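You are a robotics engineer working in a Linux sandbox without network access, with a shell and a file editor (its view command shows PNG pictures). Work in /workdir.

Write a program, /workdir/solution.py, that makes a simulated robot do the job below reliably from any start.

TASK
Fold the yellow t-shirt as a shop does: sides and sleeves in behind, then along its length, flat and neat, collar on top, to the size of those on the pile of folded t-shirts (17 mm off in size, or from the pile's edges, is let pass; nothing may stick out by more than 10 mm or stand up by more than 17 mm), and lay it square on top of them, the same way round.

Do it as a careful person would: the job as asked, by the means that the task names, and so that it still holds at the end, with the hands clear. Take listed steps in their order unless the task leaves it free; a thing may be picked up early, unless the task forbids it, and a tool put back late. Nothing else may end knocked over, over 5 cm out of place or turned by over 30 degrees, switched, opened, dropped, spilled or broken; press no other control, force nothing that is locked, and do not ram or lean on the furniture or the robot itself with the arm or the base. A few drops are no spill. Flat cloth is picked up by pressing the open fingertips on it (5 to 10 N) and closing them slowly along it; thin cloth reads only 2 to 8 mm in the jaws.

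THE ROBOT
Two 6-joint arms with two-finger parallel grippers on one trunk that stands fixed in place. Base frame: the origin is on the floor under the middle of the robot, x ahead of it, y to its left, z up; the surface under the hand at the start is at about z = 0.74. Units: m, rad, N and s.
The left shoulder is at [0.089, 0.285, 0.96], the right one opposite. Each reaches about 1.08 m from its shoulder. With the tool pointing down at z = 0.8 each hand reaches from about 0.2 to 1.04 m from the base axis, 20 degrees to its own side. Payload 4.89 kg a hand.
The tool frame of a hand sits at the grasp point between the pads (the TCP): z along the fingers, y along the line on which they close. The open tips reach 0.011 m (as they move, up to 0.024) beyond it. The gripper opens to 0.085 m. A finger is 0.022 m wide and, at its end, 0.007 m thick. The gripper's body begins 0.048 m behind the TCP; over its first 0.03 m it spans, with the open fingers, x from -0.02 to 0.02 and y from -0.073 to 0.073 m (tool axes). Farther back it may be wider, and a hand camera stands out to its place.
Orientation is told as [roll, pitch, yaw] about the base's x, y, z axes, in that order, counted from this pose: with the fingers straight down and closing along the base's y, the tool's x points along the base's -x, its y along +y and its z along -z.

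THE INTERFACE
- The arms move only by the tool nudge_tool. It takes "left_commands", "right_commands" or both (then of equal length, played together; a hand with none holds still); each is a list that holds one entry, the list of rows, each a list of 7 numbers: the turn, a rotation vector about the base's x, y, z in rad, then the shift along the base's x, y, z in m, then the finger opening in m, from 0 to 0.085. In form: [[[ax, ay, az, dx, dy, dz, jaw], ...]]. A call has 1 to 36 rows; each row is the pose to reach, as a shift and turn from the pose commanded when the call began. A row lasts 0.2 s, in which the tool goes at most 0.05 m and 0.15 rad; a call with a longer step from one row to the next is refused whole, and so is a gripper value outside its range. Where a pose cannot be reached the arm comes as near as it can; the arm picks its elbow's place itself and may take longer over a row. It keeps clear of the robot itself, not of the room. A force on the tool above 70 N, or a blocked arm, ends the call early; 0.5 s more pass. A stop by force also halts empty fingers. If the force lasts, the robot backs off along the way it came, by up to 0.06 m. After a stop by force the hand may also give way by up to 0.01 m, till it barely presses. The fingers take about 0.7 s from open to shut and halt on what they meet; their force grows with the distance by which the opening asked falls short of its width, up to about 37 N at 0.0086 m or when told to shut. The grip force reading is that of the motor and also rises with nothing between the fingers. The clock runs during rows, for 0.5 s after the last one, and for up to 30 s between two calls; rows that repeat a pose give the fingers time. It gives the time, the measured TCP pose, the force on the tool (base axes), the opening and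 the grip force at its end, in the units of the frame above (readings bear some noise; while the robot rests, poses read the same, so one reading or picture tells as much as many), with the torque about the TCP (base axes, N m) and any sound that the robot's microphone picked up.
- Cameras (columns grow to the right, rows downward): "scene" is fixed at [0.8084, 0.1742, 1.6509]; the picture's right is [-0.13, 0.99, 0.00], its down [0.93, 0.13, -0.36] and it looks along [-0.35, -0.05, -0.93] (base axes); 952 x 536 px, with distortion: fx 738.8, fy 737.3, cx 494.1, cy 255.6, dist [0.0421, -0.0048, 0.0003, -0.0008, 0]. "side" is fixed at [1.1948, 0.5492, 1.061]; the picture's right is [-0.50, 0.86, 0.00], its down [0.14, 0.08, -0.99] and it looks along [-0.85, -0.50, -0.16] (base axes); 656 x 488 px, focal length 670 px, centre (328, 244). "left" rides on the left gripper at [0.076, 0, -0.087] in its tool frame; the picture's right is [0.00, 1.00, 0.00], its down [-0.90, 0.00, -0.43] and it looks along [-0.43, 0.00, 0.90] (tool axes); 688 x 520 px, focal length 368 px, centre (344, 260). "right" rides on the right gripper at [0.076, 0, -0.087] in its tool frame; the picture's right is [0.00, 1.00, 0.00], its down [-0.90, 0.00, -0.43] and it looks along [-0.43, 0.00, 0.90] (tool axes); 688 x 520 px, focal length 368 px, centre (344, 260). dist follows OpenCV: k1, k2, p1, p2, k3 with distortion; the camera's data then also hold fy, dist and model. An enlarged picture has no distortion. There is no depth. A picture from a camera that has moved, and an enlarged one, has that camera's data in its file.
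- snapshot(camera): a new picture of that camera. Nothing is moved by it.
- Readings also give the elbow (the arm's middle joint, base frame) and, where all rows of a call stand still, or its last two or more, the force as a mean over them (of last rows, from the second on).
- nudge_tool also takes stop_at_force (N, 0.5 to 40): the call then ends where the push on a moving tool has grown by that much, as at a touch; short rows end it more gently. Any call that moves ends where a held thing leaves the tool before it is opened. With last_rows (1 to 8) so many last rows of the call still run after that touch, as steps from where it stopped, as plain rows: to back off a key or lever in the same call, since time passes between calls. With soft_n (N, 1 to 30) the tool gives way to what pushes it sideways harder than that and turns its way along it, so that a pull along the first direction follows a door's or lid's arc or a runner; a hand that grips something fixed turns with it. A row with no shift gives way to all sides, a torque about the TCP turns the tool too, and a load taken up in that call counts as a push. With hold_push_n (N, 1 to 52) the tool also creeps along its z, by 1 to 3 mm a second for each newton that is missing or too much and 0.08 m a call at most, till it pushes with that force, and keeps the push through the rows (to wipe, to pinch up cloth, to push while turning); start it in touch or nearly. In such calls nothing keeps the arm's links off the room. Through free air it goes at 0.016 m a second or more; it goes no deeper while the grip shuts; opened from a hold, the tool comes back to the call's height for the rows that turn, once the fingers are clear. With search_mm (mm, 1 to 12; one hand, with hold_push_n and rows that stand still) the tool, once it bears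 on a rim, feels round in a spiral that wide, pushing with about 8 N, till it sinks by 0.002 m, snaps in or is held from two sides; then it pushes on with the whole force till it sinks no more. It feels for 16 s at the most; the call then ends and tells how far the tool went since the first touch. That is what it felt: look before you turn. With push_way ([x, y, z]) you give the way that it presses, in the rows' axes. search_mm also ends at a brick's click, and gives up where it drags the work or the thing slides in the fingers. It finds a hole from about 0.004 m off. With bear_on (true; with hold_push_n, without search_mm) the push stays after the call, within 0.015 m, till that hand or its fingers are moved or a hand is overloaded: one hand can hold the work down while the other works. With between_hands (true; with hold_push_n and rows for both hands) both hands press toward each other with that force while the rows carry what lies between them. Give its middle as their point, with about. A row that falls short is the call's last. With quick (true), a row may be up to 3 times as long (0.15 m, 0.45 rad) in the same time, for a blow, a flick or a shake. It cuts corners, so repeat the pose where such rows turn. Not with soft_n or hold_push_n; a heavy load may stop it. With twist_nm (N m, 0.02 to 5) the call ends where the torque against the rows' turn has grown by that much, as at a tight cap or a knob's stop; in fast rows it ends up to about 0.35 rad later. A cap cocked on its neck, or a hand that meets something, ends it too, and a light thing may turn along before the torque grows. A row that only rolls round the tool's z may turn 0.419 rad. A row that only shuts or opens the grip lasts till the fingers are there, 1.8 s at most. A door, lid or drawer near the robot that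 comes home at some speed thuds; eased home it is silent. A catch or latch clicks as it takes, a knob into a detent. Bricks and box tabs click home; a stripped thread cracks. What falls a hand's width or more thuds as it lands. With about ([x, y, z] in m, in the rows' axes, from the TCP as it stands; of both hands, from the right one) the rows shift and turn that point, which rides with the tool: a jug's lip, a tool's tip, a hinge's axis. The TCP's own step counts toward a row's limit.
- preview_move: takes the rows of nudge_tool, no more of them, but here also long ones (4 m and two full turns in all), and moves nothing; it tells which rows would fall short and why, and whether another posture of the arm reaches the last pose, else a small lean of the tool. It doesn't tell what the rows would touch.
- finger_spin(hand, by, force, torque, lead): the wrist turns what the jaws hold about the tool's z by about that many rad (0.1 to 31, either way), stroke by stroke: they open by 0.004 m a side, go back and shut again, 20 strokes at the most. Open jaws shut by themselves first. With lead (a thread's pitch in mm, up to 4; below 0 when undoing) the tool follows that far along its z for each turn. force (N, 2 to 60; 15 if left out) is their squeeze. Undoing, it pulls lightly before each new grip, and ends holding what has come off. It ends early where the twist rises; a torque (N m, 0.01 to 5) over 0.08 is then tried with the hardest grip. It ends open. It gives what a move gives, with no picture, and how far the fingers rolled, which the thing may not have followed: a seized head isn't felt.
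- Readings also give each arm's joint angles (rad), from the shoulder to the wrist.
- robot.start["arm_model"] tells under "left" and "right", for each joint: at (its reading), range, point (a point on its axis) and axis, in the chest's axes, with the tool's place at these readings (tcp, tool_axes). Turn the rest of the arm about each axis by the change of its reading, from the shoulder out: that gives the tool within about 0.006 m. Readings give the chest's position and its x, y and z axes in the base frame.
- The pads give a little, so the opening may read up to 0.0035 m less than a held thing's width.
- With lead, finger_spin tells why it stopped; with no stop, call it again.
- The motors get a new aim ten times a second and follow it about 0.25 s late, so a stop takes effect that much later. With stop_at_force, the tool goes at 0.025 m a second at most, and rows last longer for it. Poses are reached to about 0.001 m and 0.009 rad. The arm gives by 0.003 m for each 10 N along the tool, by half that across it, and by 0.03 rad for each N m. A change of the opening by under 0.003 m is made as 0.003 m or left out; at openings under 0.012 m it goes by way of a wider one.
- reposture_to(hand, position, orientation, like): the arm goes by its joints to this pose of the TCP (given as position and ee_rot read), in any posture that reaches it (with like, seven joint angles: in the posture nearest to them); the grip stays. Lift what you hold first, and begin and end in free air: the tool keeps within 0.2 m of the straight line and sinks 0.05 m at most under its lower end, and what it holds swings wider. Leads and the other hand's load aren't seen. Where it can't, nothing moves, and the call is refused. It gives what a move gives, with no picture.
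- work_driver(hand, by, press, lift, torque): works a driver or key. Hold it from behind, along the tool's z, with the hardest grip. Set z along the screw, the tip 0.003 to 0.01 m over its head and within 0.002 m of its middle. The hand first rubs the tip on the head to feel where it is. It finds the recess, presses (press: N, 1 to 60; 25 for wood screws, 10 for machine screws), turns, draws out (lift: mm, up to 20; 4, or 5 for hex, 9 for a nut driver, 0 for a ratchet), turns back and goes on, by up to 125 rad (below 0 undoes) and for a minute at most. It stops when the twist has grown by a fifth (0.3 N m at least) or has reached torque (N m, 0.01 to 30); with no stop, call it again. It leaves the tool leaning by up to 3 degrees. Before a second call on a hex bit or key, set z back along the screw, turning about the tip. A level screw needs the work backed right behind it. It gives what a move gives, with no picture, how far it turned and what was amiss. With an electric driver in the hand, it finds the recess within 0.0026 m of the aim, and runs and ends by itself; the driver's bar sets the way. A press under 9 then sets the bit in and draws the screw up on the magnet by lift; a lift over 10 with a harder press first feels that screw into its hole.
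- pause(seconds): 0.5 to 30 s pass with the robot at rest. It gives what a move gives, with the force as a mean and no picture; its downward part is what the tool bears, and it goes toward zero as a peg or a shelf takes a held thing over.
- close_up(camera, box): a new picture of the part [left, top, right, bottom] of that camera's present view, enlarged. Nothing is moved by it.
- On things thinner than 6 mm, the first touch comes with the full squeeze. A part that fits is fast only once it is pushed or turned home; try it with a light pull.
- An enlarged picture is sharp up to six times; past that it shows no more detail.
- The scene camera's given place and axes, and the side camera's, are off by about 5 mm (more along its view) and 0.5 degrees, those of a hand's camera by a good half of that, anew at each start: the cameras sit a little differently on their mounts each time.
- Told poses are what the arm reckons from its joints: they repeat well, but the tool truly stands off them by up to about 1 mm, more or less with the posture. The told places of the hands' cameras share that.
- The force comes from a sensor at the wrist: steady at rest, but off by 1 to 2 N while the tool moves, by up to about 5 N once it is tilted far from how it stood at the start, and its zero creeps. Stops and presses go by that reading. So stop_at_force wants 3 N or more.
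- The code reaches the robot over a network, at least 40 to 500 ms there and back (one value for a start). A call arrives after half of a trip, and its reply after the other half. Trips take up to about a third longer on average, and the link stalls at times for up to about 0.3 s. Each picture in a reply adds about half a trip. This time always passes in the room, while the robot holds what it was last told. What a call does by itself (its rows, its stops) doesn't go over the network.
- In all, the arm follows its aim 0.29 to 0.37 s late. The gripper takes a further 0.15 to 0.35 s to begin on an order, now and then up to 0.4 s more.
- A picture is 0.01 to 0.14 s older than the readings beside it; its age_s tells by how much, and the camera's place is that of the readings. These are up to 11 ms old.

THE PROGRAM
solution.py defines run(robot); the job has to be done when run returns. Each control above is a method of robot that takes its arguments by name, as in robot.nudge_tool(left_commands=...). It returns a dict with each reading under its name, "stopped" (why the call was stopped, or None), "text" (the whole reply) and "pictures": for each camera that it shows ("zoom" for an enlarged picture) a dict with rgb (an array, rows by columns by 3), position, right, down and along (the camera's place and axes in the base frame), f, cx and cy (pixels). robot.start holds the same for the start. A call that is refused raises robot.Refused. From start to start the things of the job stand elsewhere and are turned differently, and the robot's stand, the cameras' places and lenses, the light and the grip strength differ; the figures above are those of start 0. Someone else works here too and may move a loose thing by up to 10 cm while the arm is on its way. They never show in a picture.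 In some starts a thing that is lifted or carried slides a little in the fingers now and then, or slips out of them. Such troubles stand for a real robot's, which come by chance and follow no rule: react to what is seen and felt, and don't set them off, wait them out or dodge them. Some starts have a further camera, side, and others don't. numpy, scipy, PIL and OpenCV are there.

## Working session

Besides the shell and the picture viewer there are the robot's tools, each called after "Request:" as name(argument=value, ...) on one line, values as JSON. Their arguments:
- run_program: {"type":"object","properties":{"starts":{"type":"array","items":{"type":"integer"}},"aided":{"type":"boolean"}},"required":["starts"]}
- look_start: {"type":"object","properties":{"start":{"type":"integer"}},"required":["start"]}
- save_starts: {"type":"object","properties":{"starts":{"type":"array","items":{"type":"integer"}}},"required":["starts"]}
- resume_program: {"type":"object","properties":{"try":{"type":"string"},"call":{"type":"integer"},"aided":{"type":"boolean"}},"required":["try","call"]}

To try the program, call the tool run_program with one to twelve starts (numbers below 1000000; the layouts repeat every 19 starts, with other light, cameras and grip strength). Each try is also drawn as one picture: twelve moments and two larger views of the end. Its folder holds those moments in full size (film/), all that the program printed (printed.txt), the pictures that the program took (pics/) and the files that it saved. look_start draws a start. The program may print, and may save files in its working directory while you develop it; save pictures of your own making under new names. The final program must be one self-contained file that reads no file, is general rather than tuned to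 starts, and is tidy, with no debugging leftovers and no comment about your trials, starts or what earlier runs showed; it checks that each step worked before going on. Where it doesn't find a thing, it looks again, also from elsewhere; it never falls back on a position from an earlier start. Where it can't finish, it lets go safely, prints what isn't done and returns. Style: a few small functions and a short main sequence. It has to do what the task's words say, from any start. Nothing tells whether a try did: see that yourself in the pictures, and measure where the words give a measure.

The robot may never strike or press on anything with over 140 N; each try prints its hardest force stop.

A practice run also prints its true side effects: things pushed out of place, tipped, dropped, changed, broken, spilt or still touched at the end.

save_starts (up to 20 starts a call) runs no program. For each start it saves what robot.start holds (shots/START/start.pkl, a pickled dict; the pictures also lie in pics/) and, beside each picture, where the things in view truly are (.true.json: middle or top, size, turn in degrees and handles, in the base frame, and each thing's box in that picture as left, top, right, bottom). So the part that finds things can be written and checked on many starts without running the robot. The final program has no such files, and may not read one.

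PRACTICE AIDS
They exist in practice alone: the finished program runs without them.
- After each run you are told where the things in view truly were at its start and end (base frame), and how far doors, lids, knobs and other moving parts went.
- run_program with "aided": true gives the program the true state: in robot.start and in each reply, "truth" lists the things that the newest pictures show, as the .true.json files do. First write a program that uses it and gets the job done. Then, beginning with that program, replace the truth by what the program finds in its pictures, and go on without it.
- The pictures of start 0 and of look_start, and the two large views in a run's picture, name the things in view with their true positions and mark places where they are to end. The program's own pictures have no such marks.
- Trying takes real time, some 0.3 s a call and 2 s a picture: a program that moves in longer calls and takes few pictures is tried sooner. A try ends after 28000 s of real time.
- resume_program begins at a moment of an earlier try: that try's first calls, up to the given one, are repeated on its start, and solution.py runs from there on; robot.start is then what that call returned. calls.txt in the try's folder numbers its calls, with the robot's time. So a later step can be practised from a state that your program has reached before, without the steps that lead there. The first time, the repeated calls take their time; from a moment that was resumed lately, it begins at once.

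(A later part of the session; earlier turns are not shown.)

```bash
cd /workdir; sed -n 1200,1590p main.py
```

```text
def loose_edges(shirt, side, crease, square, corner):
    """The cuff and the hem's corner of one side, as far as they still lie beyond the crease, with where they belong."""
    def edge_at(place):
        k = np.abs(shirt.points - place).argmin()
        facing = shirt.normals[np.arange(k - 12, k + 13) % len(shirt.points)].mean()
        return shirt.points[k], square * np.exp(1j * np.clip(np.angle(facing / square), -0.7, 0.7))

    beyond, down = dot(shirt.points - crease, square), dot(shirt.neck - shirt.points, shirt.up)
    edges = []
    if beyond[down < 0.25].max() > 0.06:
        flat = shirt.place(0.45 * CUFF_TOP + 0.55 * CUFF_BOTTOM, side)
        cuff, outward = edge_at(flat)
        slack = np.clip(0.7 * dot(flat - cuff, square), -0.01, 0.018)
        edges.append((cuff, outward, across_crease(cuff + slack * square, crease, square)))
    tip = np.where(down > 0.33, beyond + 0.3 * down, -1).argmax()
    if beyond[tip] > 0.018:
        edges.append((*edge_at(shirt.points[tip] + 0.02 * shirt.up), across_crease(corner + 0.02 * shirt.up, crease, square)))
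    return edges


def tows(arms, shirt, pile, side):
    """Spins and offsets by which a tow toward one side would bring the shirt to where its length is easier to fold."""
    staying = folding_cost(arms, pile, shirt.collar.place, shirt.up)
    if staying <= EASY:
        return []
    middle, shifts = shirt.collar.place - 0.2 * shirt.up, []
    for distance, slant, twist in product(np.arange(0.03, 0.22, 0.02), (-0.2, 0, 0.3, 0.6), (0, 0.8, -0.8, 1.6, -1.6)):
        spin = np.exp(1j * twist * distance)
        offset = middle + 1j * side * distance * shirt.up * np.exp(1j * side * slant) - spin * middle
        if pile.distance(spin * shirt.points + offset).min() > 0.015:
            shifts.append((3 * distance + 0.3 * abs(twist), spin, offset))
    return better_shifts(arms, pile, shirt.collar.place, shirt.up, shifts, staying - 1.5)


def plan_side_fold(arms, edges, towings):
    """A plan, if any, to fold a side in, and the spin and offset by which it first tows the shirt."""
    for spin, offset in towings:
        plan = easiest(arms, side_folds(arms, edges, spin, offset))
        if plan:
            return plan, spin, offset
    return easiest(arms, side_folds(arms, edges)) or easiest(arms, side_folds(arms, edges[:1])), 1, 0j


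def fold_side(arms, shirt, pile, side, half, hem, first):
    """Folds a side with its sleeve onto the back, half a width from the spine; gives the shirt and its hem's middle."""
    corner = shirt.hem_corners[side]
    for attempt in range(4):
        up = unit(shirt.collar.place - hem)
        crease = shirt.collar.place + up * (-0.026 + 1j * side * half)
        square = 1j * side * unit(crease - hem - 1j * side * up * (pile.width / 2 - HEM_INSET))
        edges = loose_edges(shirt, side, crease + 0.004 * square, square, corner)
        if not edges:
            break
        plan, spin, offset = plan_side_fold(arms, edges, tows(arms, shirt, pile, side) if first and not attempt and len(edges) == 2 else [])
        with recovering(arms):
            fold(arms, plan)
            shirt.neck, shirt.up = spin * shirt.neck + offset, spin * shirt.up
        far_corner, shirt = shirt.hem_corners[-side], see_shirt(arms, shirt)
        if shirt.collar.match < 0.2:
            raise Setback("the t-shirt has shifted")
        if first:
            hem, corner = (shirt.hem_corners[-side] + spin * (z - far_corner) for z in (hem, corner))
    return shirt, hem


def fold_sides(arms, shirt, pile):
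    """Folds both sides in to the pile's width, first the one at the table's front; gives the strip that is left."""
    side, half = -np.sign(dot(1j * shirt.up, arms.table.back)), pile.width / 2 - SHOULDER_INSET
    shirt, hem = fold_side(arms, shirt, pile, side, half, sum(shirt.hem_corners.values()) / 2, True)
    outline = (shirt.points - shirt.collar.place) / unit(shirt.collar.place - hem)
    half += np.clip((half - (side * outline.imag)[np.abs(outline.real + 0.15) < 0.05].max()) / 2, -0.008, 0.008)
    shirt, hem = fold_side(arms, shirt, pile, -side, half, hem, False)
    strip = Box(shirt.patch, unit(shirt.collar.place - hem))
    if abs(strip.width - pile.width + 0.004) > 0.02 or strip.sticks_out() > 0.025:
        raise Setback("the sides do not lie folded in")
    return strip


def fold_or_move(arms, strip, pile):
    """Folds the strip's collar end over its hem, to the pile's length, or else slides it to where that can be done."""
    collar = fit_collar(strip.patch, strip.place(strip.length / 2), strip.up).place
    shoulders = [(strip.edge_toward(1, 1j * side * SHOULDER_SPOT.imag) - collar) / strip.up for side in (1, -1)]
    plan = easiest(arms, length_folds(arms, pile, collar, strip.up, shoulders))
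    if not plan:
        offsets = arms.table.place(np.add.outer(np.arange(0.2, 0.43, 0.02), 1j * np.arange(0.09, 0.37, 0.03))).ravel() - strip.centre
        shifts = [(10 * abs(offset), 1, offset) for offset in offsets[np.abs(offsets) > 0.015] if pile.distance(strip.patch.points + offset).min() > 0.02]
        for _, offset in better_shifts(arms, pile, collar, strip.up, shifts, HOPELESS)[:1]:
            return slide(arms, plan_press(arms, strip.centre, strip.centre + offset + 0.008 * unit(offset), strip.up, 0.0))
    return fold(arms, plan)


def is_folded(bundle, pile):
    return (bundle.face_up and bundle.sticks_out() < 0.025
            and abs(bundle.length - pile.length) < 0.04 and abs(bundle.width - pile.width) < 0.03)


def flaws(bundle, pile, slack=0.0):
    """What is amiss with the fold, given some slack for what towing and patting will still smooth out."""
    found = {"does not show its front and collar": not (bundle.face_up and bundle.shows_collar()),
             "is not of the pile's size": max(abs(bundle.length + slack - pile.length), abs(bundle.width - pile.width)) > SIZE_LIMIT,
             "has a part that sticks out": bundle.sticks_out() > STICK_OUT_LIMIT + slack,
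             "has a part that stands up": bundle.stands_up > STAND_UP_LIMIT + 2 * slack}
    return [flaw for flaw, is_so in found.items() if is_so]


def look_over(arms, place, up, base):
    """The bundle near a place and on a base level, with its highest spot and how far that stands up."""
    pictures = [look_down_on(arms, place, aside) for aside in (-0.05, 0.05)]
    grid = place + up * np.add.outer(np.arange(0.2, -0.2, -0.001), 1j * np.arange(0.2, -0.2, -0.001))
    view = top_view(pictures, grid, base + 0.017)
    patch = largest_patch(is_yellow(view), grid)
    if not patch or patch.area < 0.02:
        raise Setback("the t-shirt is not where it should be")
    bundle = Bundle(view, grid, patch)
    inner = cv2.erode(patch.filled.astype(np.uint8), np.ones((21, 21))) > 0
    heights = relief(pictures, grid, base + np.arange(0.0, 0.065, 0.0015))[inner]
    bundle.peak, bundle.stands_up = grid[inner][heights.argmax()], heights.max() - np.median(heights)
    return bundle


def fold_length(arms, strip, pile):
    """Folds the strip along its length; gives the bundle, which lies face up."""
    for _ in range(6):
        with recovering(arms):
            fold_or_move(arms, strip, pile)
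        bundle = see_bundle(arms)
        if is_folded(bundle, pile):
            return look_over(arms, bundle.centre, bundle.up, 0.0)
        strip = Box(bundle.patch, strip.up)
        if strip.length < 0.38:
            break
    raise Setback("the collar end does not fold over")


def make_bundle(arms, pile):
    """Spreads the shirt out and folds it, keeping the hands off the pile."""
    arms.table.obstacle = pile
    try:
        return fold_length(arms, fold_sides(arms, spread(arms, pile), pile), pile)
    finally:
        arms.table.obstacle = None


# ---------------------------------------------------------------- onto the pile

# The held fold's way up onto the pile: the part of the way that is still to go, and its height over the pile.
CLIMB = [(0.78, 0.046), (0.65, 0.076), (0.45, 0.094), (0.2, 0.094), (0.085, 0.071), (0.026, 0.046), (0.0, 0.024)]
BALANCE = -0.015  # the spot on the bundle by which it slides without turning


def far_side(table, pile):
    return 1j * pile.up * np.sign(dot(1j * pile.up, table.along))


def plan_tow(arms, edge, outward, end, pull, height):
    """The easiest way, if any, to take the bundle by its fold and to tow that to an end on top of the pile."""
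    options = []
    for hand, ahead in product(HANDS, (1j * outward, -1j * outward)):
        closing = scooping_rows(hand, edge, outward, ahead, 0.022)
        yaw, run_up = closing[0][3] + np.angle(pull / outward), dot(end - edge, pull)
        climb = [pose(end - part * run_up * pull, height + above, yaw, -(0.1 + 0.3 * part) * pull) for part, above in CLIMB]
        path = closing + [moved(closing[-1], 0.02 * outward, 0.015)] + climb
        awry = max(length(within_reach(hand, path) - path).max(), abs(dot(plane(closing[0][4:6]), ahead)))
        if awry < 0.3:
            options.append((5 * awry, {hand: path}, len(closing)))
    return easiest(arms, options)


def plan_shift(arms, bundle, goal, up):
    """A slide, if any, that takes the bundle to a goal and turns its collar a given way."""
    return plan_press(arms, bundle.place(BALANCE), goal + BALANCE * up, bundle.up, 0.006, np.angle(up / bundle.up))


def plan_stacking(arms, bundle, pile):
    """Where the pile has to come for a hand to tow the bundle onto it, where the bundle waits meanwhile, and its run-up."""
    def apart(a, b):
        return np.all((np.abs(dot(a - b, up)) > 0.245) | (np.abs(dot(a - b, side)) > 0.205))

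    table, up, side, choices = arms.table, pile.up, far_side(arms.table, pile), []
    for nearer, forward, run_up, aside in product(np.arange(0, 0.4, 0.04), (0, 0.05, 0.1, 0.15), (0.31, 0.29, 0.27), (0, 0.09, 0.18, 0.27)):
        depot = pile.centre - nearer * side - forward * up
        start = depot + run_up * up
        wait = start - aside * (side + 0.12 * up)
        clear = apart(wait, np.linspace(pile.centre, depot)) and apart(np.linspace(wait, start), depot)
        clear = clear and np.abs(np.linspace(bundle.centre, wait) - pile.centre).min() > min(0.3, abs(bundle.centre - pile.centre) - 0.01)
        on_table = table.local(depot).imag > min(0.13, table.local(pile.centre).imag - 0.001) and table.local(np.r_[start, wait]).imag.max() < 0.56
        reach = min(strain(h, start, 0.85) for h in HANDS)
        if clear and on_table and reach < 1.5:
            moves = 0.1 * np.count_nonzero([nearer + forward, nearer, forward, aside])
            choices.append((moves + nearer + forward + 0.2 * aside - 3 * run_up + 0.1 * reach, depot, wait, run_up))
    for _, depot, wait, run_up in sorted(choices, key=lambda choice: choice[0]):
        start, fold_end = depot + run_up * up, (0.006 - pile.length / 2) * up
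        if (plan_tow(arms, start + fold_end + 0.015 * up, -up, depot + fold_end, -up, pile.height)
                and plan_shift(arms, bundle, wait, up) and plan_press(arms, wait, start, up, 0.006)):
            return depot, wait, run_up
    raise Unable("the pile is out of reach")


def draw_pile(arms, pile, depot):
    """Draws the pile nearer, pressing on it so firmly that its shirts keep together."""
    near = -0.02 * far_side(arms.table, pile)
    slide(arms, plan_press(arms, pile.centre + near, depot + near, pile.up, pile.height - 0.002), 16)


def push_back(arms, pile, home, see):
    """Pushes the pile back to its place, the fingertips against the edge of its lowest shirt, looking anew after each push."""
    for _ in range(4):
        gap = home - pile.centre
        normal, half = max((far_side(arms.table, pile), pile.width / 2), (pile.up, pile.length / 2), key=lambda face: dot(gap, face[0]))
        if abs(gap) < 0.02 or dot(gap, normal) < 0.012:
            break
        way = normal * (1 + 1j * np.clip(np.tan(np.angle(gap / normal)), -0.35, 0.35))
        distance = dot(gap, normal)
        with recovering(arms):
            shovel(arms, pile.centre + way * (np.array([-0.04, 0, distance + 0.005, distance - 0.03]) - half), 0.002, normal, OPEN, [0.012, 0.02, 0.02])
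            pile.centre += distance * way
        pile = see(pile)
    return pile


def tow(arms, bundle, pile):
    """Tows the bundle by its fold onto the pile that lies ahead of it."""
    edge = bundle.edge_toward(-1)
    end = pile.place(0.006 - bundle.length / 2)
    plan = plan_tow(arms, edge, -bundle.up, end, -pile.up, pile.height)
    if not plan:
        raise Setback("the pile is out of reach from where the t-shirt lies")
    ((hand, path),), shut = plan[1].items(), plan[2]
    pinch(arms, {hand: path[0]}, {hand: path[1:shut]})
    arms.move({hand: path[shut:]}, 0.045)
    let_go(arms, {hand: -0.02 * pile.up})


def bring_onto(arms, pile):
    """Lines bundle and pile up within reach and tows the one onto the other; gives the pile, and whether that has worked."""
    plan = None
    for step in range(14):
        with recovering(arms):
            bundle = see_bundle(arms)
            if not pile.distance(bundle.centre):
                return pile, True
            if pile.distance(bundle.patch.points).min() > 0.005:
                pile = see_pile(arms)
            if not is_folded(bundle, pile):
                break
            if not plan or abs(np.angle(pile.up / plan[0])) > 0.2:
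                plan = pile.up, *plan_stacking(arms, bundle, pile)
            (up, depot, wait, run_up), plan = plan, None
            slack, start = 0.021 + 0.002 * step, pile.place(run_up)
            drawn = abs(pile.centre - depot) < slack
            free = abs(bundle.centre - wait) < 2 * slack or pile.distance(np.linspace(bundle.centre, start)).min() > 0.135
            goal = start if drawn and free else wait
            if abs(goal - bundle.centre) + 0.1 * abs(np.angle(pile.up / bundle.up)) > slack:
                slide(arms, plan_shift(arms, bundle, goal, pile.up))
            elif drawn:
                tow(arms, bundle, pile)
            else:
                draw_pile(arms, pile, depot)
            plan = up, depot, wait, run_up
    return pile, False


def see_stacked(arms, pile):
    return look_over(arms, pile.centre, pile.up, pile.height + 0.005)


def misfit(bundle, pile):
    """How far the bundle's corners are from the pile's, along or across it."""
    corners = np.array([1 + 1j, 1 - 1j, -1 + 1j, -1 - 1j]) / 2
    off = np.subtract(*(box.place(corners.real * box.length + 1j * corners.imag * box.width) for box in (bundle, pile))) / pile.up
    return max(np.abs(off.real).max(), np.abs(off.imag).max())


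def lies_square(bundle, pile):
    """Whether the bundle lies the way the pile does and reaches to its edges all round."""
    outline = (bundle.patch.points - pile.centre) / pile.up
    ends = [dot(outline, way).max() - half for way, half in zip((1, 1j, -1, -1j), (pile.length / 2, pile.width / 2) * 2)]
    return np.abs(ends).max() < SIZE_LIMIT and abs(np.angle(bundle.up / pile.up)) < 0.14


def tuck_in(arms, bundle, level):
    """Pushes what sticks out of the bundle back in."""
    size, foot, outward = bundle.bulge()
    shovel(arms, foot + outward * np.array([size + 0.03, size + 0.012, 0.003, 0.035]), level, -outward, 0.04, [0.012, 0.006, 0.02])


def settle(arms, pile):
    """Nudges the bundle on the pile square, tucks it in and pats it flat; gives it as it then lies."""
    with recovering(arms):
        pat(arms, pile.place(0.026 - pile.length / 2), 1j * pile.up, pile.height + 0.006)
    for step in range(8):
        bundle = see_stacked(arms, pile)
        off, turn = pile.centre - bundle.centre, np.angle(pile.up / bundle.up)
        if step > 3 and lies_square(bundle, pile) and not flaws(bundle, pile, -0.001):
            return bundle
        with recovering(arms):
            if misfit(bundle, pile) > 0.012 and (abs(off) > 0.008 or abs(turn) > 0.1):
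                place = bundle.place(BALANCE)
                slide(arms, plan_press(arms, place, place + off + 0.005 * unit(off), bundle.up, pile.height + 0.008, 2 * turn * (abs(turn) > 0.1)))
            elif bundle.sticks_out() > STICK_OUT_LIMIT - 0.001 and (step % 2 or bundle.stands_up < 0.007):
                tuck_in(arms, bundle, pile.height)
            elif bundle.stands_up > 0.007:
                spot = (bundle.peak - bundle.centre) / bundle.up
                pat(arms, bundle.place(complex(np.clip(spot.real, -0.09, 0.075), np.clip(spot.imag, -0.07, 0.07))), pile.up, pile.height + 0.006)
            else:
                return bundle
    return see_stacked(arms, pile)


def stack(arms, place):
    """Lays the bundle square on the pile and leaves that in its place; gives the pile and what is amiss."""
    def follow(pile):
        top = see_stacked(arms, pile)
        pile.up = top.up / turn
        pile.centre = top.centre - offset * pile.up
        return pile

    pile = see_pile(arms)
    home = place if abs(pile.centre - place) < 0.04 else pile.centre
    pile, landed = bring_onto(arms, pile)
    if not landed:
        push_back(arms, pile, home, lambda _: see_pile(arms))
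        raise Setback("the folded t-shirt does not come onto the pile")
    bundle = settle(arms, pile)
    amiss = ["the t-shirt " + flaw for flaw in flaws(bundle, pile)] + ["the t-shirt does not lie square on the pile"] * (not lies_square(bundle, pile))
    offset, turn = (bundle.centre - pile.centre) / pile.up, bundle.up / pile.up
    pile = push_back(arms, pile, home, follow)
    if abs(pile.centre - home) > 0.045:
        raise Unable("the pile is not back in its place")
    return pile, amiss


# ---------------------------------------------------------------- the job

def shake_out(arms, pile):
    """Undoes the folds: lifts the shirt by one end till it hangs loose, and lets it down on the free part of the table."""
    for attempt in range(4):
        with recovering(arms):
            bundle = see_bundle(arms)
            level = 0.0 if pile.distance(bundle.centre) else pile.height
            if level:
                bundle = see_stacked(arms, pile)
            spot = bundle.edge_toward(1) - (0.045 + 0.02 * attempt) * bundle.up
            hand = press(arms, plan_press(arms, spot, spot, bundle.up, level, opening=0.05), 7)[0]
            arms.play({hand: closing_rows(arms.aim[hand], 1j * np.exp(1j * arms.aim[hand][3]))})
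            if not arms.holds(hand):
                raise Setback("a pinch came up empty")
            middle, held = arms.table.place(0.26 + 0.22j), arms.aim[hand]
            above = pose(middle, 0.46, yaw_of(hand, middle, unit(middle - BASE[hand])))
            arms.move({hand: [moved(held, 0.2 * (middle - spot), 0.2), above]})
            put_down(arms)
            return


def fold_and_stack(arms, pile, place, last_chance):
    """One go at the whole job; gives what is amiss with the shirt on the pile."""
    amiss = flaws(make_bundle(arms, pile), pile, 0.006)
    if amiss and not last_chance:
        raise Setback("the fold " + " and ".join(amiss))
    return stack(arms, place)


def do_job(arms):
    """Folds the shirt and stacks it, anew if that does not come out well."""
    pile = place = None
    for chances_left in range(5, -1, -1):
        with recovering(arms):
            if pile:
                shake_out(arms, pile)
            pile = see_pile(arms)
            place = place or pile.centre
            pile, amiss = fold_and_stack(arms, pile, place, not chances_left)
            if not amiss:
                return
            raise (Setback if chances_left > 1 else Unable)("; ".join(amiss))
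    raise Unable("the t-shirt does not come to lie folded on the pile")


def run(robot):
    pictures = [robot.start["pictures"][camera] for camera in ("scene", *HANDS)]
    arms = Arms(robot, Table(pictures))
    if not arms.table.is_clear:
        with recovering(arms):
            arms.table = Table([*pictures, look_back(arms)])
    try:
        do_job(arms)
    except Unable as reason:
        print("Not done:", reason)
    with recovering(arms):
        travel(arms, {})
```

```bash
cd /workdir; cat tools/hooks.py; cat solution.py; cat /tmp/hemt.py; cat tools/mock3.py
```

```text
import sys,time,os,re,json; sys.path.insert(0,'/workdir')
import numpy as np, cv2, main
from main import *
def say(*a):
    with open('log.txt','a') as f: print(*a,file=f)
main.print=lambda *a:say('   PRINT',*a)
def start_no(): return int(re.findall(r'start(\d+)',os.getcwd())[-1])
def start_data(i=None):
    import pickle
    return pickle.load(open(f'/workdir/shots/{(start_no() if i is None else i)%19}/start.pkl','rb'))
def saved_table(i=None):
    s=start_data(i); return Table([s['pictures'][c] for c in ('scene','left','right')])
class Capped(Exception): pass
S=SimpleNamespace(n=0,k=0,truth={},t0=time.time(),arms=None,cap=2300)
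def keep(r):
    for t in (r.get('truth') or []): S.truth[t['name']]=t
def truth(name):
    for n,t in S.truth.items():
        if name in n: return t
def caller():
    f=sys._getframe(2); out=[]
    while f and len(out)<6:
        n=f.f_code.co_name
        if n not in('play','move','picture','<lambda>','call','run','<genexpr>','<listcomp>','<module>','wrapped') and not n.startswith('_'): out.append(n)
        f=f.f_back
    return '<'.join(out[:3])
class Logged:
    def __init__(s,r):
        s.r=r; s.start=r.start; s.Refused=r.Refused; keep(r.start); say('begin',time.ctime())
    def __getattr__(s,name):
        def call(**kw):
            if time.time()-S.t0>S.cap: say('TIME CAP'); raise Capped()
            t1=time.time(); r=getattr(s.r,name)(**kw); S.n+=1; keep(r); t=truth('yellow')
            if name=='nudge_tool':
                say(f"[{S.n} t={r.get('clock')} w={time.time()-S.t0:.0f}] {caller()}",*[f"| {h[0]} {r[h+'_position']} F{r[h+'_force']} j{r[h+'_gripper_width']}" for h in HANDS if h+'_commands' in kw],(r.get('stopped') or '')[:110]); 'short' in r['text'] and say('   SHORT',re.sub(r'(\d+, )+','',r['text'][max(0,r['text'].find('short')-60):][:260]).replace('\n',' '))
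            elif name=='preview_move': say(f'[{S.n} w={time.time()-S.t0:.0f}] preview {time.time()-t1:.1f}s',caller(),r['text'][:12]); 'short' in r['text'] and say('   PREVIEW',caller(),re.sub(r'(\d+, )+','',r['text'])[:130]); return r
            else: say(f'[{S.n}] {name}',kw,caller())
            if t and name!='nudge_tool': say('      K',t.get('own_corners'),'n',t.get('neck'),'top',t['top_z'],'open',t.get('lies_open'),'c',t.get('centre'))
            return r
        return call
def save(name,rgb):
    S.k+=1; cv2.imwrite(f'top{S.k:02d}_{name}.png',rgb[...,::-1])
def px(grid,z):
    a=(z-grid[0,0]); return int(round(dot(a,grid[0,1]-grid[0,0])/abs(grid[0,1]-grid[0,0])**2)),int(round(dot(a,grid[1,0]-grid[0,0])/abs(grid[1,0]-grid[0,0])**2))
def wrap(owner,name,after=None,before=None):
    f=getattr(owner,name)
    def wrapped(*a,**k):
        if before: before(*a,**k)
        r=f(*a,**k)
        if after: after(r,*a,**k)
        return r
    setattr(owner,name,wrapped)
def _shirt(r,s,view,grid,patch,before=None):
    im=view.copy(); S.shirt=s
    for q,m in list(zip(s.neck+s.up*PATTERN.points,s.met))[::3]: cv2.circle(im,px(grid,q),2,(0,255,0) if m>.5 else (255,0,0),-1)
    cv2.putText(im,'%d %s'%(s.match,'%.1f'%s.unevenness()),(90,1070),0,1.3,(0,255,255),2)
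    save('shirt',im[380:,40:720])
    say('   SHIRT area %.3f up %s score %.0f uneven %.2f collar %.2f at %s dir %.0f'%(patch.area,s.face_up,s.match,s.unevenness(),s.collar.match,np.round(S.arms.table.local(s.collar.place-.21*s.up if s.match>145 else s.centre),3),np.degrees(np.angle(np.conj(s.up/S.arms.table.along)))))
wrap(Shirt,'__init__',_shirt)
def _seen(r,*a,**k): S.view,S.grid=r[:2]
wrap(main,'see_yellow',_seen)
def _arms(r,s,*a): S.arms=s
wrap(Arms,'__init__',_arms)
def _plan(arms,plan):
    t=arms.table; say('   PLAN cost %.2f end %s forward %.0f grips'%(plan.cost,np.round(t.local(plan.end),3),np.degrees(np.angle(np.conj(plan.forward/t.along)))),{h:(complex(np.round(t.local(plane(q)),3)),q[3:6].round(2).tolist()) for h,q in plan.grips.items()})
wrap(main,'lay_out',before=_plan)
def _pp(r,arms,a,b,along,level,turn=0.,**k): S.way,S.turn=[a,b],turn
wrap(main,'plan_press',_pp)
def _slide(arms,plan,force=4): say('   SLIDE',np.round(arms.table.local(np.array(S.way)),2),round(S.turn,2),force,plan and {h:'lean %.2f'%length(np.array(p)[:,4:6]).max() for h,p in plan[1].items()})
wrap(main,'slide',before=_slide)
def _pinch(arms,grips,out): say('   PINCH',{h:(complex(np.round(arms.table.local(plane(q)),3)),'lean %.2f'%length(q[4:6])) for h,q in grips.items()})
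wrap(main,'pinch',before=_pinch)
def _pile(p,arms): S.pile=p; say('   PILE',np.round(p.centre,3),'local',np.round(arms.table.local(p.centre),3),'yaw %.1f size %.3f %.3f h %.3f'%(np.degrees(np.angle(p.up/1j)),p.length,p.width,p.height))
wrap(main,'see_pile',_pile)
def show_box(b,name,other=None):
    c=b if other is None else other
    g=c.centre+c.up*np.add.outer(np.arange(1,-1,-1/250),1j*np.arange(1,-1,-1/250))*(0.24 if b.length>0.3 else 0.16)
    rows,cols=(((g-S.grid[0,0])/(e-S.grid[0,0])).real.astype(np.float32) for e in (S.grid[1,0],S.grid[0,1]))
    im=cv2.remap(S.view,cols,rows,cv2.INTER_CUBIC); cv2.imwrite(f'raw{S.k+1:02d}_{name}.jpg',im[...,::-1])
    for x,col in ((b,(0,255,0)),(other,(255,0,0))):
        if x is not None: cv2.polylines(im,[np.array([px(g,x.place(a*x.length/2+1j*k*x.width/2)) for a,k in ((1,1),(1,-1),(-1,-1),(-1,1))])],True,col,1)
    t=truth('yellow'); top=t['top_z'] if t else 0
    cv2.putText(im,'%.0fx%.0f out %.0f top %.0f'%(1000*b.length,1000*b.width,1000*b.sticks_out(),1000*(top-.74)),(5,490),0,0.9,(0,0,255),2)
    save(name,im); say('   BOX',name,'%.3f x %.3f out %.0f'%(b.length,b.width,1000*b.sticks_out()),'extent',np.round([b.outline.real.min(),b.outline.imag.min(),b.outline.imag.max()],3),'top %.3f'%top,'local',np.round(S.arms.table.local(b.centre),3))
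wrap(main,'fold_sides',lambda r,*a:show_box(r,'strip'))
wrap(main,'fold_length',lambda r,*a:show_box(r,'bundle'))
def marks(name,b):
    t=truth('yellow')
    if not t: return
    P=np.array(t['own_corners']+[t['neck']]); z=(plane(P)-b.centre)/b.up
    say('   MARKS',name,*['%s(%.0f,%.0f,%.0f)'%(n,1000*w.real,1000*w.imag,1000*(h-.74)) for n,w,h in zip('hem hem cuff cuff neck'.split(),z,P[:,2])])
def _topview(r,pictures,grid,height): S.last=(r,grid)
wrap(main,'top_view',_topview)
def _relief(r,*a): S.relief=r
wrap(main,'relief',_relief)
def _over(b,arms,place,up,base):
    S.view,S.grid=S.last; ground=.041*(base>0); inner=cv2.erode(b.patch.filled.astype(np.uint8), np.ones((21, 21))) > 0; R=S.relief-ground
    im=cv2.applyColorMap(np.clip(R/.05*255,0,255).astype(np.uint8),cv2.COLORMAP_JET)*b.patch.filled[...,None]; cv2.circle(im,px(S.grid,b.peak),6,(255,255,255),2)
    t=truth('yellow'); top=1000*(t['top_z']-.74-ground) if t else 0
    cv2.putText(im,'pk %.0f med %.0f true %.0f'%(1000*R[inner].max(),1000*np.median(R[inner]),top),(55,345),0,.7,(255,255,255),2); save('relief',im[50:350,50:350,::-1])
    say('   RELIEF peak %.0f at %s med %.0f true %.0f'%(1000*R[inner].max(),np.round(1000*(b.peak-b.centre)/b.up),1000*np.median(R[inner]),top))
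wrap(main,'look_over',_over)
def _stacked(b,arms,p):
    show_box(b,'onpile',p)
    say('   RESULT off',np.round(1000*(b.centre-p.centre)/p.up,1),'turn %.1f'%np.degrees(np.angle(b.up/p.up)),'misfit %.0f'%(1000*misfit(b,p)),'square',lies_square(b,p),'up %.0f'%(1000*b.stands_up),flaws(b,p)); marks('onpile',b); piles('stacked')
wrap(main,'see_stacked',_stacked)
wrap(main,'shovel',before=lambda arms,places,*a:say('   SHOVEL',np.round(arms.table.local(places[[0,-1]]),2)))
def _lined(arms,b,p): say('   TOW from',np.round(1000*(b.centre-p.centre)/p.up),'turn %.1f'%np.degrees(np.angle(b.up/p.up)))
wrap(main,'tow',before=_lined)
wrap(main,'see_bundle',lambda b,arms:(show_box(b,'lined'),marks('lined',b)))
wrap(main,'stack',lambda r,*a:say('   STACKED',r[1]))
wrap(main,'shake_out',before=lambda *a:say('   SHAKEOUT'))
wrap(main,'tuck_in',before=lambda a,b,l:say('   TUCK',np.round(1000*b.sticks_out())))
def _tow(r,arms,b,p,*a): side_at(arms.robot,p.centre,0.79,0.17,'landed')
wrap(main,'tow',_tow)
def piles(name):
    say('   PILES',name,[(n.split()[1],t.get('centre'),t.get('yaw')) for n,t in S.truth.items() if 'folded' in n])
    b,y=truth('blue'),truth('yellow')
    if b and y and name=='stacked':
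        up=1j*np.exp(1j*np.radians(b['yaw'])); z=(plane(np.array([y['centre'],y['neck']]))-plane(np.array(b['centre'])))/up; say('   TRUE middle,neck on blue',np.round(1000*z),'blue',b['centre'][:2],b['yaw'])
wrap(main,'settle',lambda r,arms,p:(side_at(arms.robot,p.centre,0.79,0.17,'end'),piles('settled')))
wrap(main,'see_pile',lambda *a:piles('seen'))
wrap(main,'plan_stacking',lambda r,arms,b,p:say('   DEPOT',np.round(arms.table.local(np.array(r[:2])),3),r[2]))
def why(arms,paths,start=None):
    rows=timed(start or arms.aim,paths); B={}; out={}
    for h in HANDS:
        span,roll,B[h]=posture(h,rows[h])
        out[h]=dict(span=span.max().round(3),roll=abs(roll).max().round(2),wall=(TABLE_DEPTH-arms.table.local(plane(B[h])).imag-RADII).min().round(3),table=((B[h][:,5:,2]-RADII[5:]).min()-TABLE_Z).round(3))
    ap=length(B['left'][:,:,None]-B['right'][:,None])-RADII[:,None]-RADII
    return {h:{k:float(v) for k,v in o.items()} for h,o in out.items()},float(ap.min().round(3)),[int(i) for i in np.unravel_index(ap.argmin(),ap.shape)]
def _easiest(r,arms,options):
    if r is None:
        rest={h:rest_pose(arms,h) for h in HANDS}; S.quiet or say('   NO OPTION of',len(options))
        for o in sorted(options,key=lambda o:o[0])[:0 if S.quiet else 2]: say('   WHY',list(o[1]),why(arms,{h:p[1:] for h,p in o[1].items()},{**rest,**{h:p[0] for h,p in o[1].items()}}))
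wrap(main,'easiest',_easiest)
_move=Arms.move
def move(s,paths,*a,**k):
    try: return _move(s,paths,*a,**k)
    except Setback as e:
        if 'no room' in str(e): say('   NOROOM',caller(),why(s,paths),'from',{h:s.aim[h].round(2).tolist() for h in HANDS},'now %.3f'%clearance(s.pose,s.table),'to',{h:p[-1].round(2).tolist() for h,p in paths.items()})
        raise
Arms.move=move
main.watch=lambda arms,place,name:side_at(arms.robot,place,0.79,0.17,name)
def side_at(robot,place,z,size=0.22,name='side'):
    p=robot.start['pictures'].get('side')
    if p is None: return
    c,r=project(p,space(np.array([place]),z)); w=p['f']*size/length(space(place,z)-p['position']); H,W=p['rgb'].shape[:2]
    box=[int(np.clip(c[0]-w,0,W-20)),int(np.clip(r[0]-w*.75,0,H-20)),int(np.clip(c[0]+w,20,W)),int(np.clip(r[0]+w*.75,20,H))]
    try: save('v'+name,robot.close_up(camera='side',box=box)['pictures']['zoom']['rgb'])
    except robot.Refused as e: say('refused',e)
def sweep(pictures,grid,low,high,step=0.0015,win=7):
    hs=np.arange(low,high,step); score=[]
    for h in hs:
        V=[]
        for p in pictures:
            g=cv2.remap(p['rgb'].astype(np.float32).sum(2),*project(p,space(grid,TABLE_Z+h)),cv2.INTER_LINEAR)
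            g=cv2.GaussianBlur(g,(0,0),0.8)-cv2.GaussianBlur(g,(0,0),3); V.append(g/np.sqrt(cv2.GaussianBlur(g*g,(0,0),win/2)+0.3))
        score.append(cv2.GaussianBlur(sum(a*b for a,b in zip(V,V[1:])),(0,0),win/2))
    score=np.array(score); return hs[score.argmax(0)],score.max(0)/(len(pictures)-1)
def parts(rows,table):
    out={}; balls={}
    for h in HANDS:
        span,roll,balls[h]=posture(h,rows[h]); wrist=balls[h][:,WRIST]
        ob=np.hypot(np.maximum(0,wrist[...,0]-BEAM_FRONT),np.maximum(0,wrist[...,2]-BEAM_TOP))
        d=dict(reach=10*(ARM_SPAN+.006-span),near=span-LEAST_SPAN,roll=.3*(3-abs(roll)),wall=(TABLE_DEPTH-table.local(plane(balls[h])).imag-RADII).min(1),
               table=(balls[h][:,5:,2]-RADII[5:]).min(1)-TABLE_Z+.003,beam=(np.minimum(ob,abs(plane(wrist)-MAST)-.03)-RADII[WRIST]).min(1),
               shoulder=(length(wrist[:,:,None]-balls[h][:,None,SHOULDER])-RADII[WRIST][:,None]-RADII[SHOULDER]).min((1,2)),axis=abs(plane(wrist[:,8])-BASE[h])-.18)
        out.update({h[0]+'.'+k:v for k,v in d.items()})
        if table.obstacle: out[h[0]+'.pile']=(np.hypot(table.obstacle.distance(plane(wrist)),np.maximum(0,wrist[...,2]-TABLE_Z-table.obstacle.height-.01))-RADII[WRIST]).min(1)+.012
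    out['arms']=(length(balls['left'][:,:,None]-balls['right'][:,None])-RADII[:,None]-RADII).min((1,2))
    return ' '.join('%s %.3f@%.1f'%(k,v.min(),v.argmin()/len(v)) for k,v in out.items() if v.min()<.024)

S.quiet=0
def _bs(r,arms,pile,collar,up,shifts,limit):
    t=arms.table; d=lambda c,u:(complex(np.round(t.local(c-.21*u),3)),round(float(np.degrees(np.angle(t.along/u)))),round(float(folding_cost(arms,pile,c,u)),1))
    say('   SHIFTS now',d(collar,up),'of',len(shifts),[d(sp*collar+o,sp*up) for sp,o in r[:3]])
wrap(main,'better_shifts',_bs)
wrap(main,'plan_side_fold',lambda r,arms,*a:r[2] and say('   TOWFOLD to',np.round(arms.table.local(r[1]*(S.shirt.collar.place-.21*S.shirt.up)+r[2]),3),'turn %.0f'%-np.degrees(np.angle(r[1]))))
wrap(Table,'__init__',lambda r,t,p:say('   TABLE',np.round(t.corner,3),'%.1f support %.1f'%(np.degrees(np.angle(t.along)),t.support)))
def go(robot,cap=2400):
    S.cap=cap
    try: main.run(Logged(robot))
    except Capped: pass
wrap(main,'fold',before=lambda arms,p:p and say('   FOLD cost %.1f'%p[0],{h[0]:round(float(dot(plane(within_reach(h,q[-2])[0][4:6]),p[2][h][1])),2) for h,q in p[1].items()}))

def force_redo(where):
    """dev: pretend once that the fold is bad on the table or on the pile, and stop when the shirt is spread again"""
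    f=main.flaws; S.forced=0
    def flaws(b,p,slack=0.):
        r=f(b,p,slack)
        if not S.forced and sys._getframe(1).f_code.co_name=={'table':'fold_and_stack','pile':'stack'}[where]: S.forced=1; return r+['forced']
        return r
    main.flaws=flaws
    def stop(*a):
        if S.forced: say('   SPREAD AGAIN'); raise Capped()
    wrap(main,'spread',stop)
import sys; sys.path.insert(0,'/workdir/tools')
from hooks import *
def run(robot):
    if start_no()==111: force_redo('pile')
    if start_no()==106: force_redo('table')
    go(robot,cap=3300)
import sys,glob; sys.path[:0]=['/workdir']
import cv2,numpy as np
from main import *
for spec in sys.argv[1:]:
    r,ks=spec.split(':')
    for k in ks.split(','):
        f=glob.glob(f'/workdir/runs/{r.replace("_","_start")}/top{int(k):02d}_shirt.png')[0]
        im=cv2.imread(f)[...,::-1].copy(); dots=((im==(0,255,0)).all(2)|(im==(255,0,0)).all(2)).astype(np.uint8); im=cv2.inpaint(im,dots,2,cv2.INPAINT_TELEA)
        g=np.add.outer(-np.arange(im.shape[0])*.001,-1j*np.arange(im.shape[1])*.001)
        p=largest_patch(is_yellow(im),g); st=stitching(im,g,p)
        bulge = dot(2 * p.points - np.roll(p.points, 25) - np.roll(p.points, -25), p.normals)
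        idx=np.flatnonzero((bulge > 0.008) & (bulge == maximum_filter1d(bulge, 41, mode="wrap")))
        out=[]
        for i,j in permutations(idx,2):
            run=np.arange(i,i+(j-i)%len(p.points))%len(p.points); d=abs(p.points[i]-p.points[j]); arc=np.abs(np.diff(p.points[run])).sum()
            if .22<d<.36 and arc<1.25*d: out.append('d%.0f a%.2f s%.0f/%.0f'%(1000*d,arc/d,*(1000*np.percentile(st[run],[25,50]))))
        print(r,k,'area %.3f'%p.area,' | '.join(out))
"""dry run with a synthetic cloth: python3 tools/mock3.py START..."""
import sys,os,pickle,glob,json,time; sys.path[:0]=['/workdir/tools','/workdir']
import numpy as np, cv2
from mock2 import Mock,R0
import solution, hooks; from hooks import *
G=np.add.outer(np.arange(-0.1,1.4,0.001),1j*np.arange(-1,1,0.001))
def look(im,z): return cv2.remap(im,((z.imag+1)*1000).astype(np.float32),((z.real+0.1)*1000).astype(np.float32),cv2.INTER_NEAREST)
def poly(z): return cv2.fillPoly(np.zeros(G.shape,np.uint8),[np.c_[(z.imag+1)*1000,(z.real+.1)*1000].round().astype(np.int32)],1)
half=np.array([z for _,z in HALF_OUTLINE]); OUT=np.r_[half,np.conj(half[::-1])]
W=SimpleNamespace()
def flat(neck,up,face): W.mask=poly(neck+up*OUT); W.face=face; W.print=neck-0.15*up; W.h=0.003; W.heap=None
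class M(Mock):
    def snapshot(s,camera):
        if camera not in HANDS: return dict(s.st)
        R=s.R[camera]; pos=s.p[camera]+R@[0.076,0,-0.087]
        p=dict(position=pos,right=R@[0,1,0],down=R@[-.9026,0,-.4305],along=R@[-.4305,0,.9026],f=368,cx=344,cy=260)
        c,r=np.meshgrid(np.arange(688),np.arange(520)); d=p['along']+((c-344)/368)[...,None]*p['right']+((r-260)/368)[...,None]*p['down']
        hit=lambda h:plane(pos+d*((TABLE_Z+h-pos[2])/np.minimum(d[...,2],-1e-3))[...,None])
        im=np.full((520,688,3),(190,185,175),np.uint8)
        z=hit(0.033); on=look(W.pile,z)>0; im[on]=(60,90,170); im[on&(abs(z-W.pc)<0.03)]=(200,60,60)
        z=hit(W.h); on=look(W.mask,z)>0; im[on]=(220,170,40)
        if W.face: im[on&(abs(z-W.print)<0.03)]=(30,60,160)
        p['rgb']=im; return dict(s.st,pictures={camera:p})
def laid(r,arms,plan):
    if plan.body is None:
        k=np.argmin([abs(plane(q)-W.cuff) for q in plan.grips.values()]); sg=SIDE[list(plan.grips)[k]]
        cuff=plan.end+sg*0.25*plan.turned
        for side in (1,-1):
            a,b=mirrored(CUFF_TOP,side),mirrored(HEM_CORNER,-side)
            up=-sg*plan.turned/unit(b-a); neck=cuff-up*a
            if dot(neck-plan.end,plan.forward)<0: break
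        flat(neck,up,side*W.sg>0); W.mask*=(dot(G-plan.end,plan.forward)<0.02)
    else: flat(plan.end+0.085*plan.forward,plan.forward,not W.face)
def planned(r,*a): pass
def slid(r,arms,plan,force=4):
    place,goal,turn=S.way[0],S.way[-1],S.turn
    if W.mask.sum()>60000 and force<5 and W.h<.01: goal=goal-min(abs(goal-place),.018)*unit(goal-place)
    if force>5: W.pile=look(W.pile,G-goal+place); W.pc+=goal-place; return
    W.mask=look(W.mask,(G-goal)*np.exp(-1j*turn)+place); W.print=goal+(W.print-place)*np.exp(1j*turn); W.heap=W.heap and (W.heap[0],goal+(W.heap[1]-place)*np.exp(1j*turn),W.heap[2]); W.cuff=goal+(W.cuff-place)*np.exp(1j*turn)
wrap(main,'slide',slid)
def folded(r,arms,plan):
    e=list(plan[2].values())[0]
    if W.tow[1]: sp,o=W.tow; W.mask=look(W.mask,(G-o)/sp); e=(sp*e[0]+o,0,sp*e[2]+o); W.tow=(1,0)
    crease,square=(e[0]+e[2])/2,unit(e[0]-e[2])
    if W.mask.sum()<76000: crease=crease+.008*square
    if len(plan[1])==1 and not W.__dict__.pop('half',0): W.half=1; W.mask=W.mask*((dot(G-crease,square)<0)|(abs(G-plane(list(plan[1].values())[0][0]))>0.17)).astype(np.uint8)
    else:
        keep=dot(G-crease,square)<0; W.mask=(W.mask|look(W.mask,G-2*dot(G-crease,square)*square))*keep.astype(np.uint8)
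        if W.mask.sum()<60000: W.face=True; W.print=G[W.mask>0].mean()+.03*square
W.tow=(1,0); wrap(main,'plan_side_fold',lambda r,*a:setattr(W,'tow',r[1:]))
def stacked(r,arms,bundle,pile,*a,**k): W.mask=look(W.mask,(G-pile.centre)/pile.up*bundle.up+bundle.centre); W.h=.05; W.print=pile.place(-.03)
def pushed(r,arms,places,*a): d=(places[2]-places[1])*(len(places)==4); W.pile=look(W.pile,G-d); W.mask=look(W.mask,G-d); W.pc+=d; W.print+=d
wrap(main,'shovel',pushed); wrap(main,'lay_out',laid); wrap(main,'fold',folded); wrap(main,'tow',stacked)
main.relief=lambda p,g,h:np.full(g.shape,h[10]); S.relief=np.zeros((400,400))
for st in map(int,sys.argv[1:]):
    d=f'/tmp/runs/999_start{st}'; os.makedirs(d,exist_ok=True); os.chdir(d); os.system('rm -f *'); S.k=S.n=0; np.random.seed(st); W.sg=1 if st%38<19 else -1
    seen=pickle.load(open(f'/workdir/runs/025_start{st%19}/seen.pkl','rb')); P=seen['pile']; W.pile=poly(P.points); W.pc=P.centre
    W.mask=poly(seen['shirt'][2].points); W.face=False; W.h=0.003; W.print=0; W.heap=None
    m=M(st,[]); t=time.time()
    real=main.see_shirt; first=[1]
    def see(arms,before=None):
        r=real(arms,before)
        if first:
            first.clear(); seen['shirt'][2].tree=cKDTree(space(seen['shirt'][2].points)); r=Shirt(*seen['shirt']); a,b=max(combinations(r.corners(),2),key=lambda ab:abs(ab[0][0]-ab[1][0])+ab[0][2]+ab[1][2]); W.cuff=min((a[0],b[0]),key=lambda z:S.arms.table.local(z).real)
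            return r
        return r
    main.see_shirt=see; solution.run(m); main.see_shirt=real
    print('=====',st,'clock',m.st['clock'],'cpu %.0f'%(time.time()-t),flush=True); os.system(r'grep -v "^\[" log.txt | grep -v "   K " | grep -v "^begin\|WHY\|PILES\|MARKS\|NO OPTION" | uniq -c | cut -c5- | sed "s/{.neck.*//" | cut -c1-170 | head -60')
```

```bash
cd /workdir; cat > /tmp/q.py <<'E'
import glob,re
for d in sorted(glob.glob('/workdir/runs/0[45][0-9]_start*')):
    try: L=open(d+'/log.txt').read().split('\n')
    except: continue
    seq=[]
    for l in L:
        m=re.search(r'SHIRT area (\S+) up (\S+) score (\d+) uneven (\S+) collar (\S+)',l)
        if m: seq.append('%s/%s/%s%s'%(m[1][2:],m[3],m[5][1:],'U'*(m[2]=='True')))
        elif '   PLAN' in l: seq.append('>')
        elif 'FOLD cost' in l: break
    if any(('/' in s and int(s.split('/')[1])>145 and float(s.split('/')[2].rstrip('U'))<.35 and not s.split('/')[2].startswith('.00')) for s in seq): print(d[-12:],' '.join(seq)[:260])
E
python3 /tmp/q.py; grep -h TABLE runs/05[012]*/log.txt | sort | uniq | head -20; grep -h "   PILE " runs/052*/log.txt | awk '{print $4,$6}' | head -30 | tr '\n' ' '
```

```text
/048_start66 036/95/.59 038/104/.49 039/108/.00 039/102/.14 040/103/.00 > 107/186/.17 107/189/.18 107/183/.17 > 101/109/.00 > 090/229/.87 > 119/114/.00U >
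052_start122 035/96/.57 > 052/123/.57 > 120/183/.32 120/182/.29 120/182/.32 > 107/137/.00 > 093/215/.84 > 144/325/.93U > 146/304/.92
   TABLE (0.201+0.057j) 45.0 support 12.9
   TABLE (0.226-0.206j) 0.0 support 10.9
   TABLE (0.23-0.202j) 0.0 support 12.2
   TABLE (0.23-0.206j) 0.0 support 9.7
   TABLE (0.23-0.25j) 0.0 support 11.0
   TABLE (0.234-0.254j) 0.0 support 15.2
   TABLE (0.268-0.26j) 0.5 support 11.2
   TABLE (0.269-0.011j) 45.0 support 11.0
   TABLE (0.269-0.011j) 45.0 support 11.3
   TABLE (0.277-0.011j) 44.5 support 14.2
   TABLE (0.278-0.266j) 0.0 support 11.0
   TABLE (0.286-0.246j) 0.0 support 12.2
   TABLE (0.286-0.25j) 0.0 support 13.3
   TABLE (0.339-0.082j) 45.0 support 10.6
   TABLE (0.345-0.088j) 45.0 support 12.5
   TABLE (0.345-0.088j) 45.0 support 15.5
   TABLE (0.349-0.082j) 45.5 support 12.5
   TABLE (0.75-0.25j) 0.0 support 2.8
   TABLE (1.006-0.254j) 0.0 support 3.2
(0.647+0.179j) -149.0 (0.648+0.18j) -149.2 (0.662+0.162j) -119.2 (0.662+0.162j) -119.1 (0.662+0.162j) -119.2 (0.662+0.162j) -119.1 (0.32+0.259j) -118.8 (0.693+0.188j) 154.0 (0.694+0.188j) 153.9 (0.694+0.188j) 153.9 (0.694+0.188j) 153.9 (0.682+0.275j) 167.0 (0.681+0.275j) 167.0 (0.699+0.2j) -163.1 (0.699+0.2j) -163.4 (0.635+0.27j) -179.5 (0.634+0.27j) -179.3 (0.635+0.27j) -179.4 (0.634+0.27j) -179.2 (0.634+0.27j) -179.3 
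```

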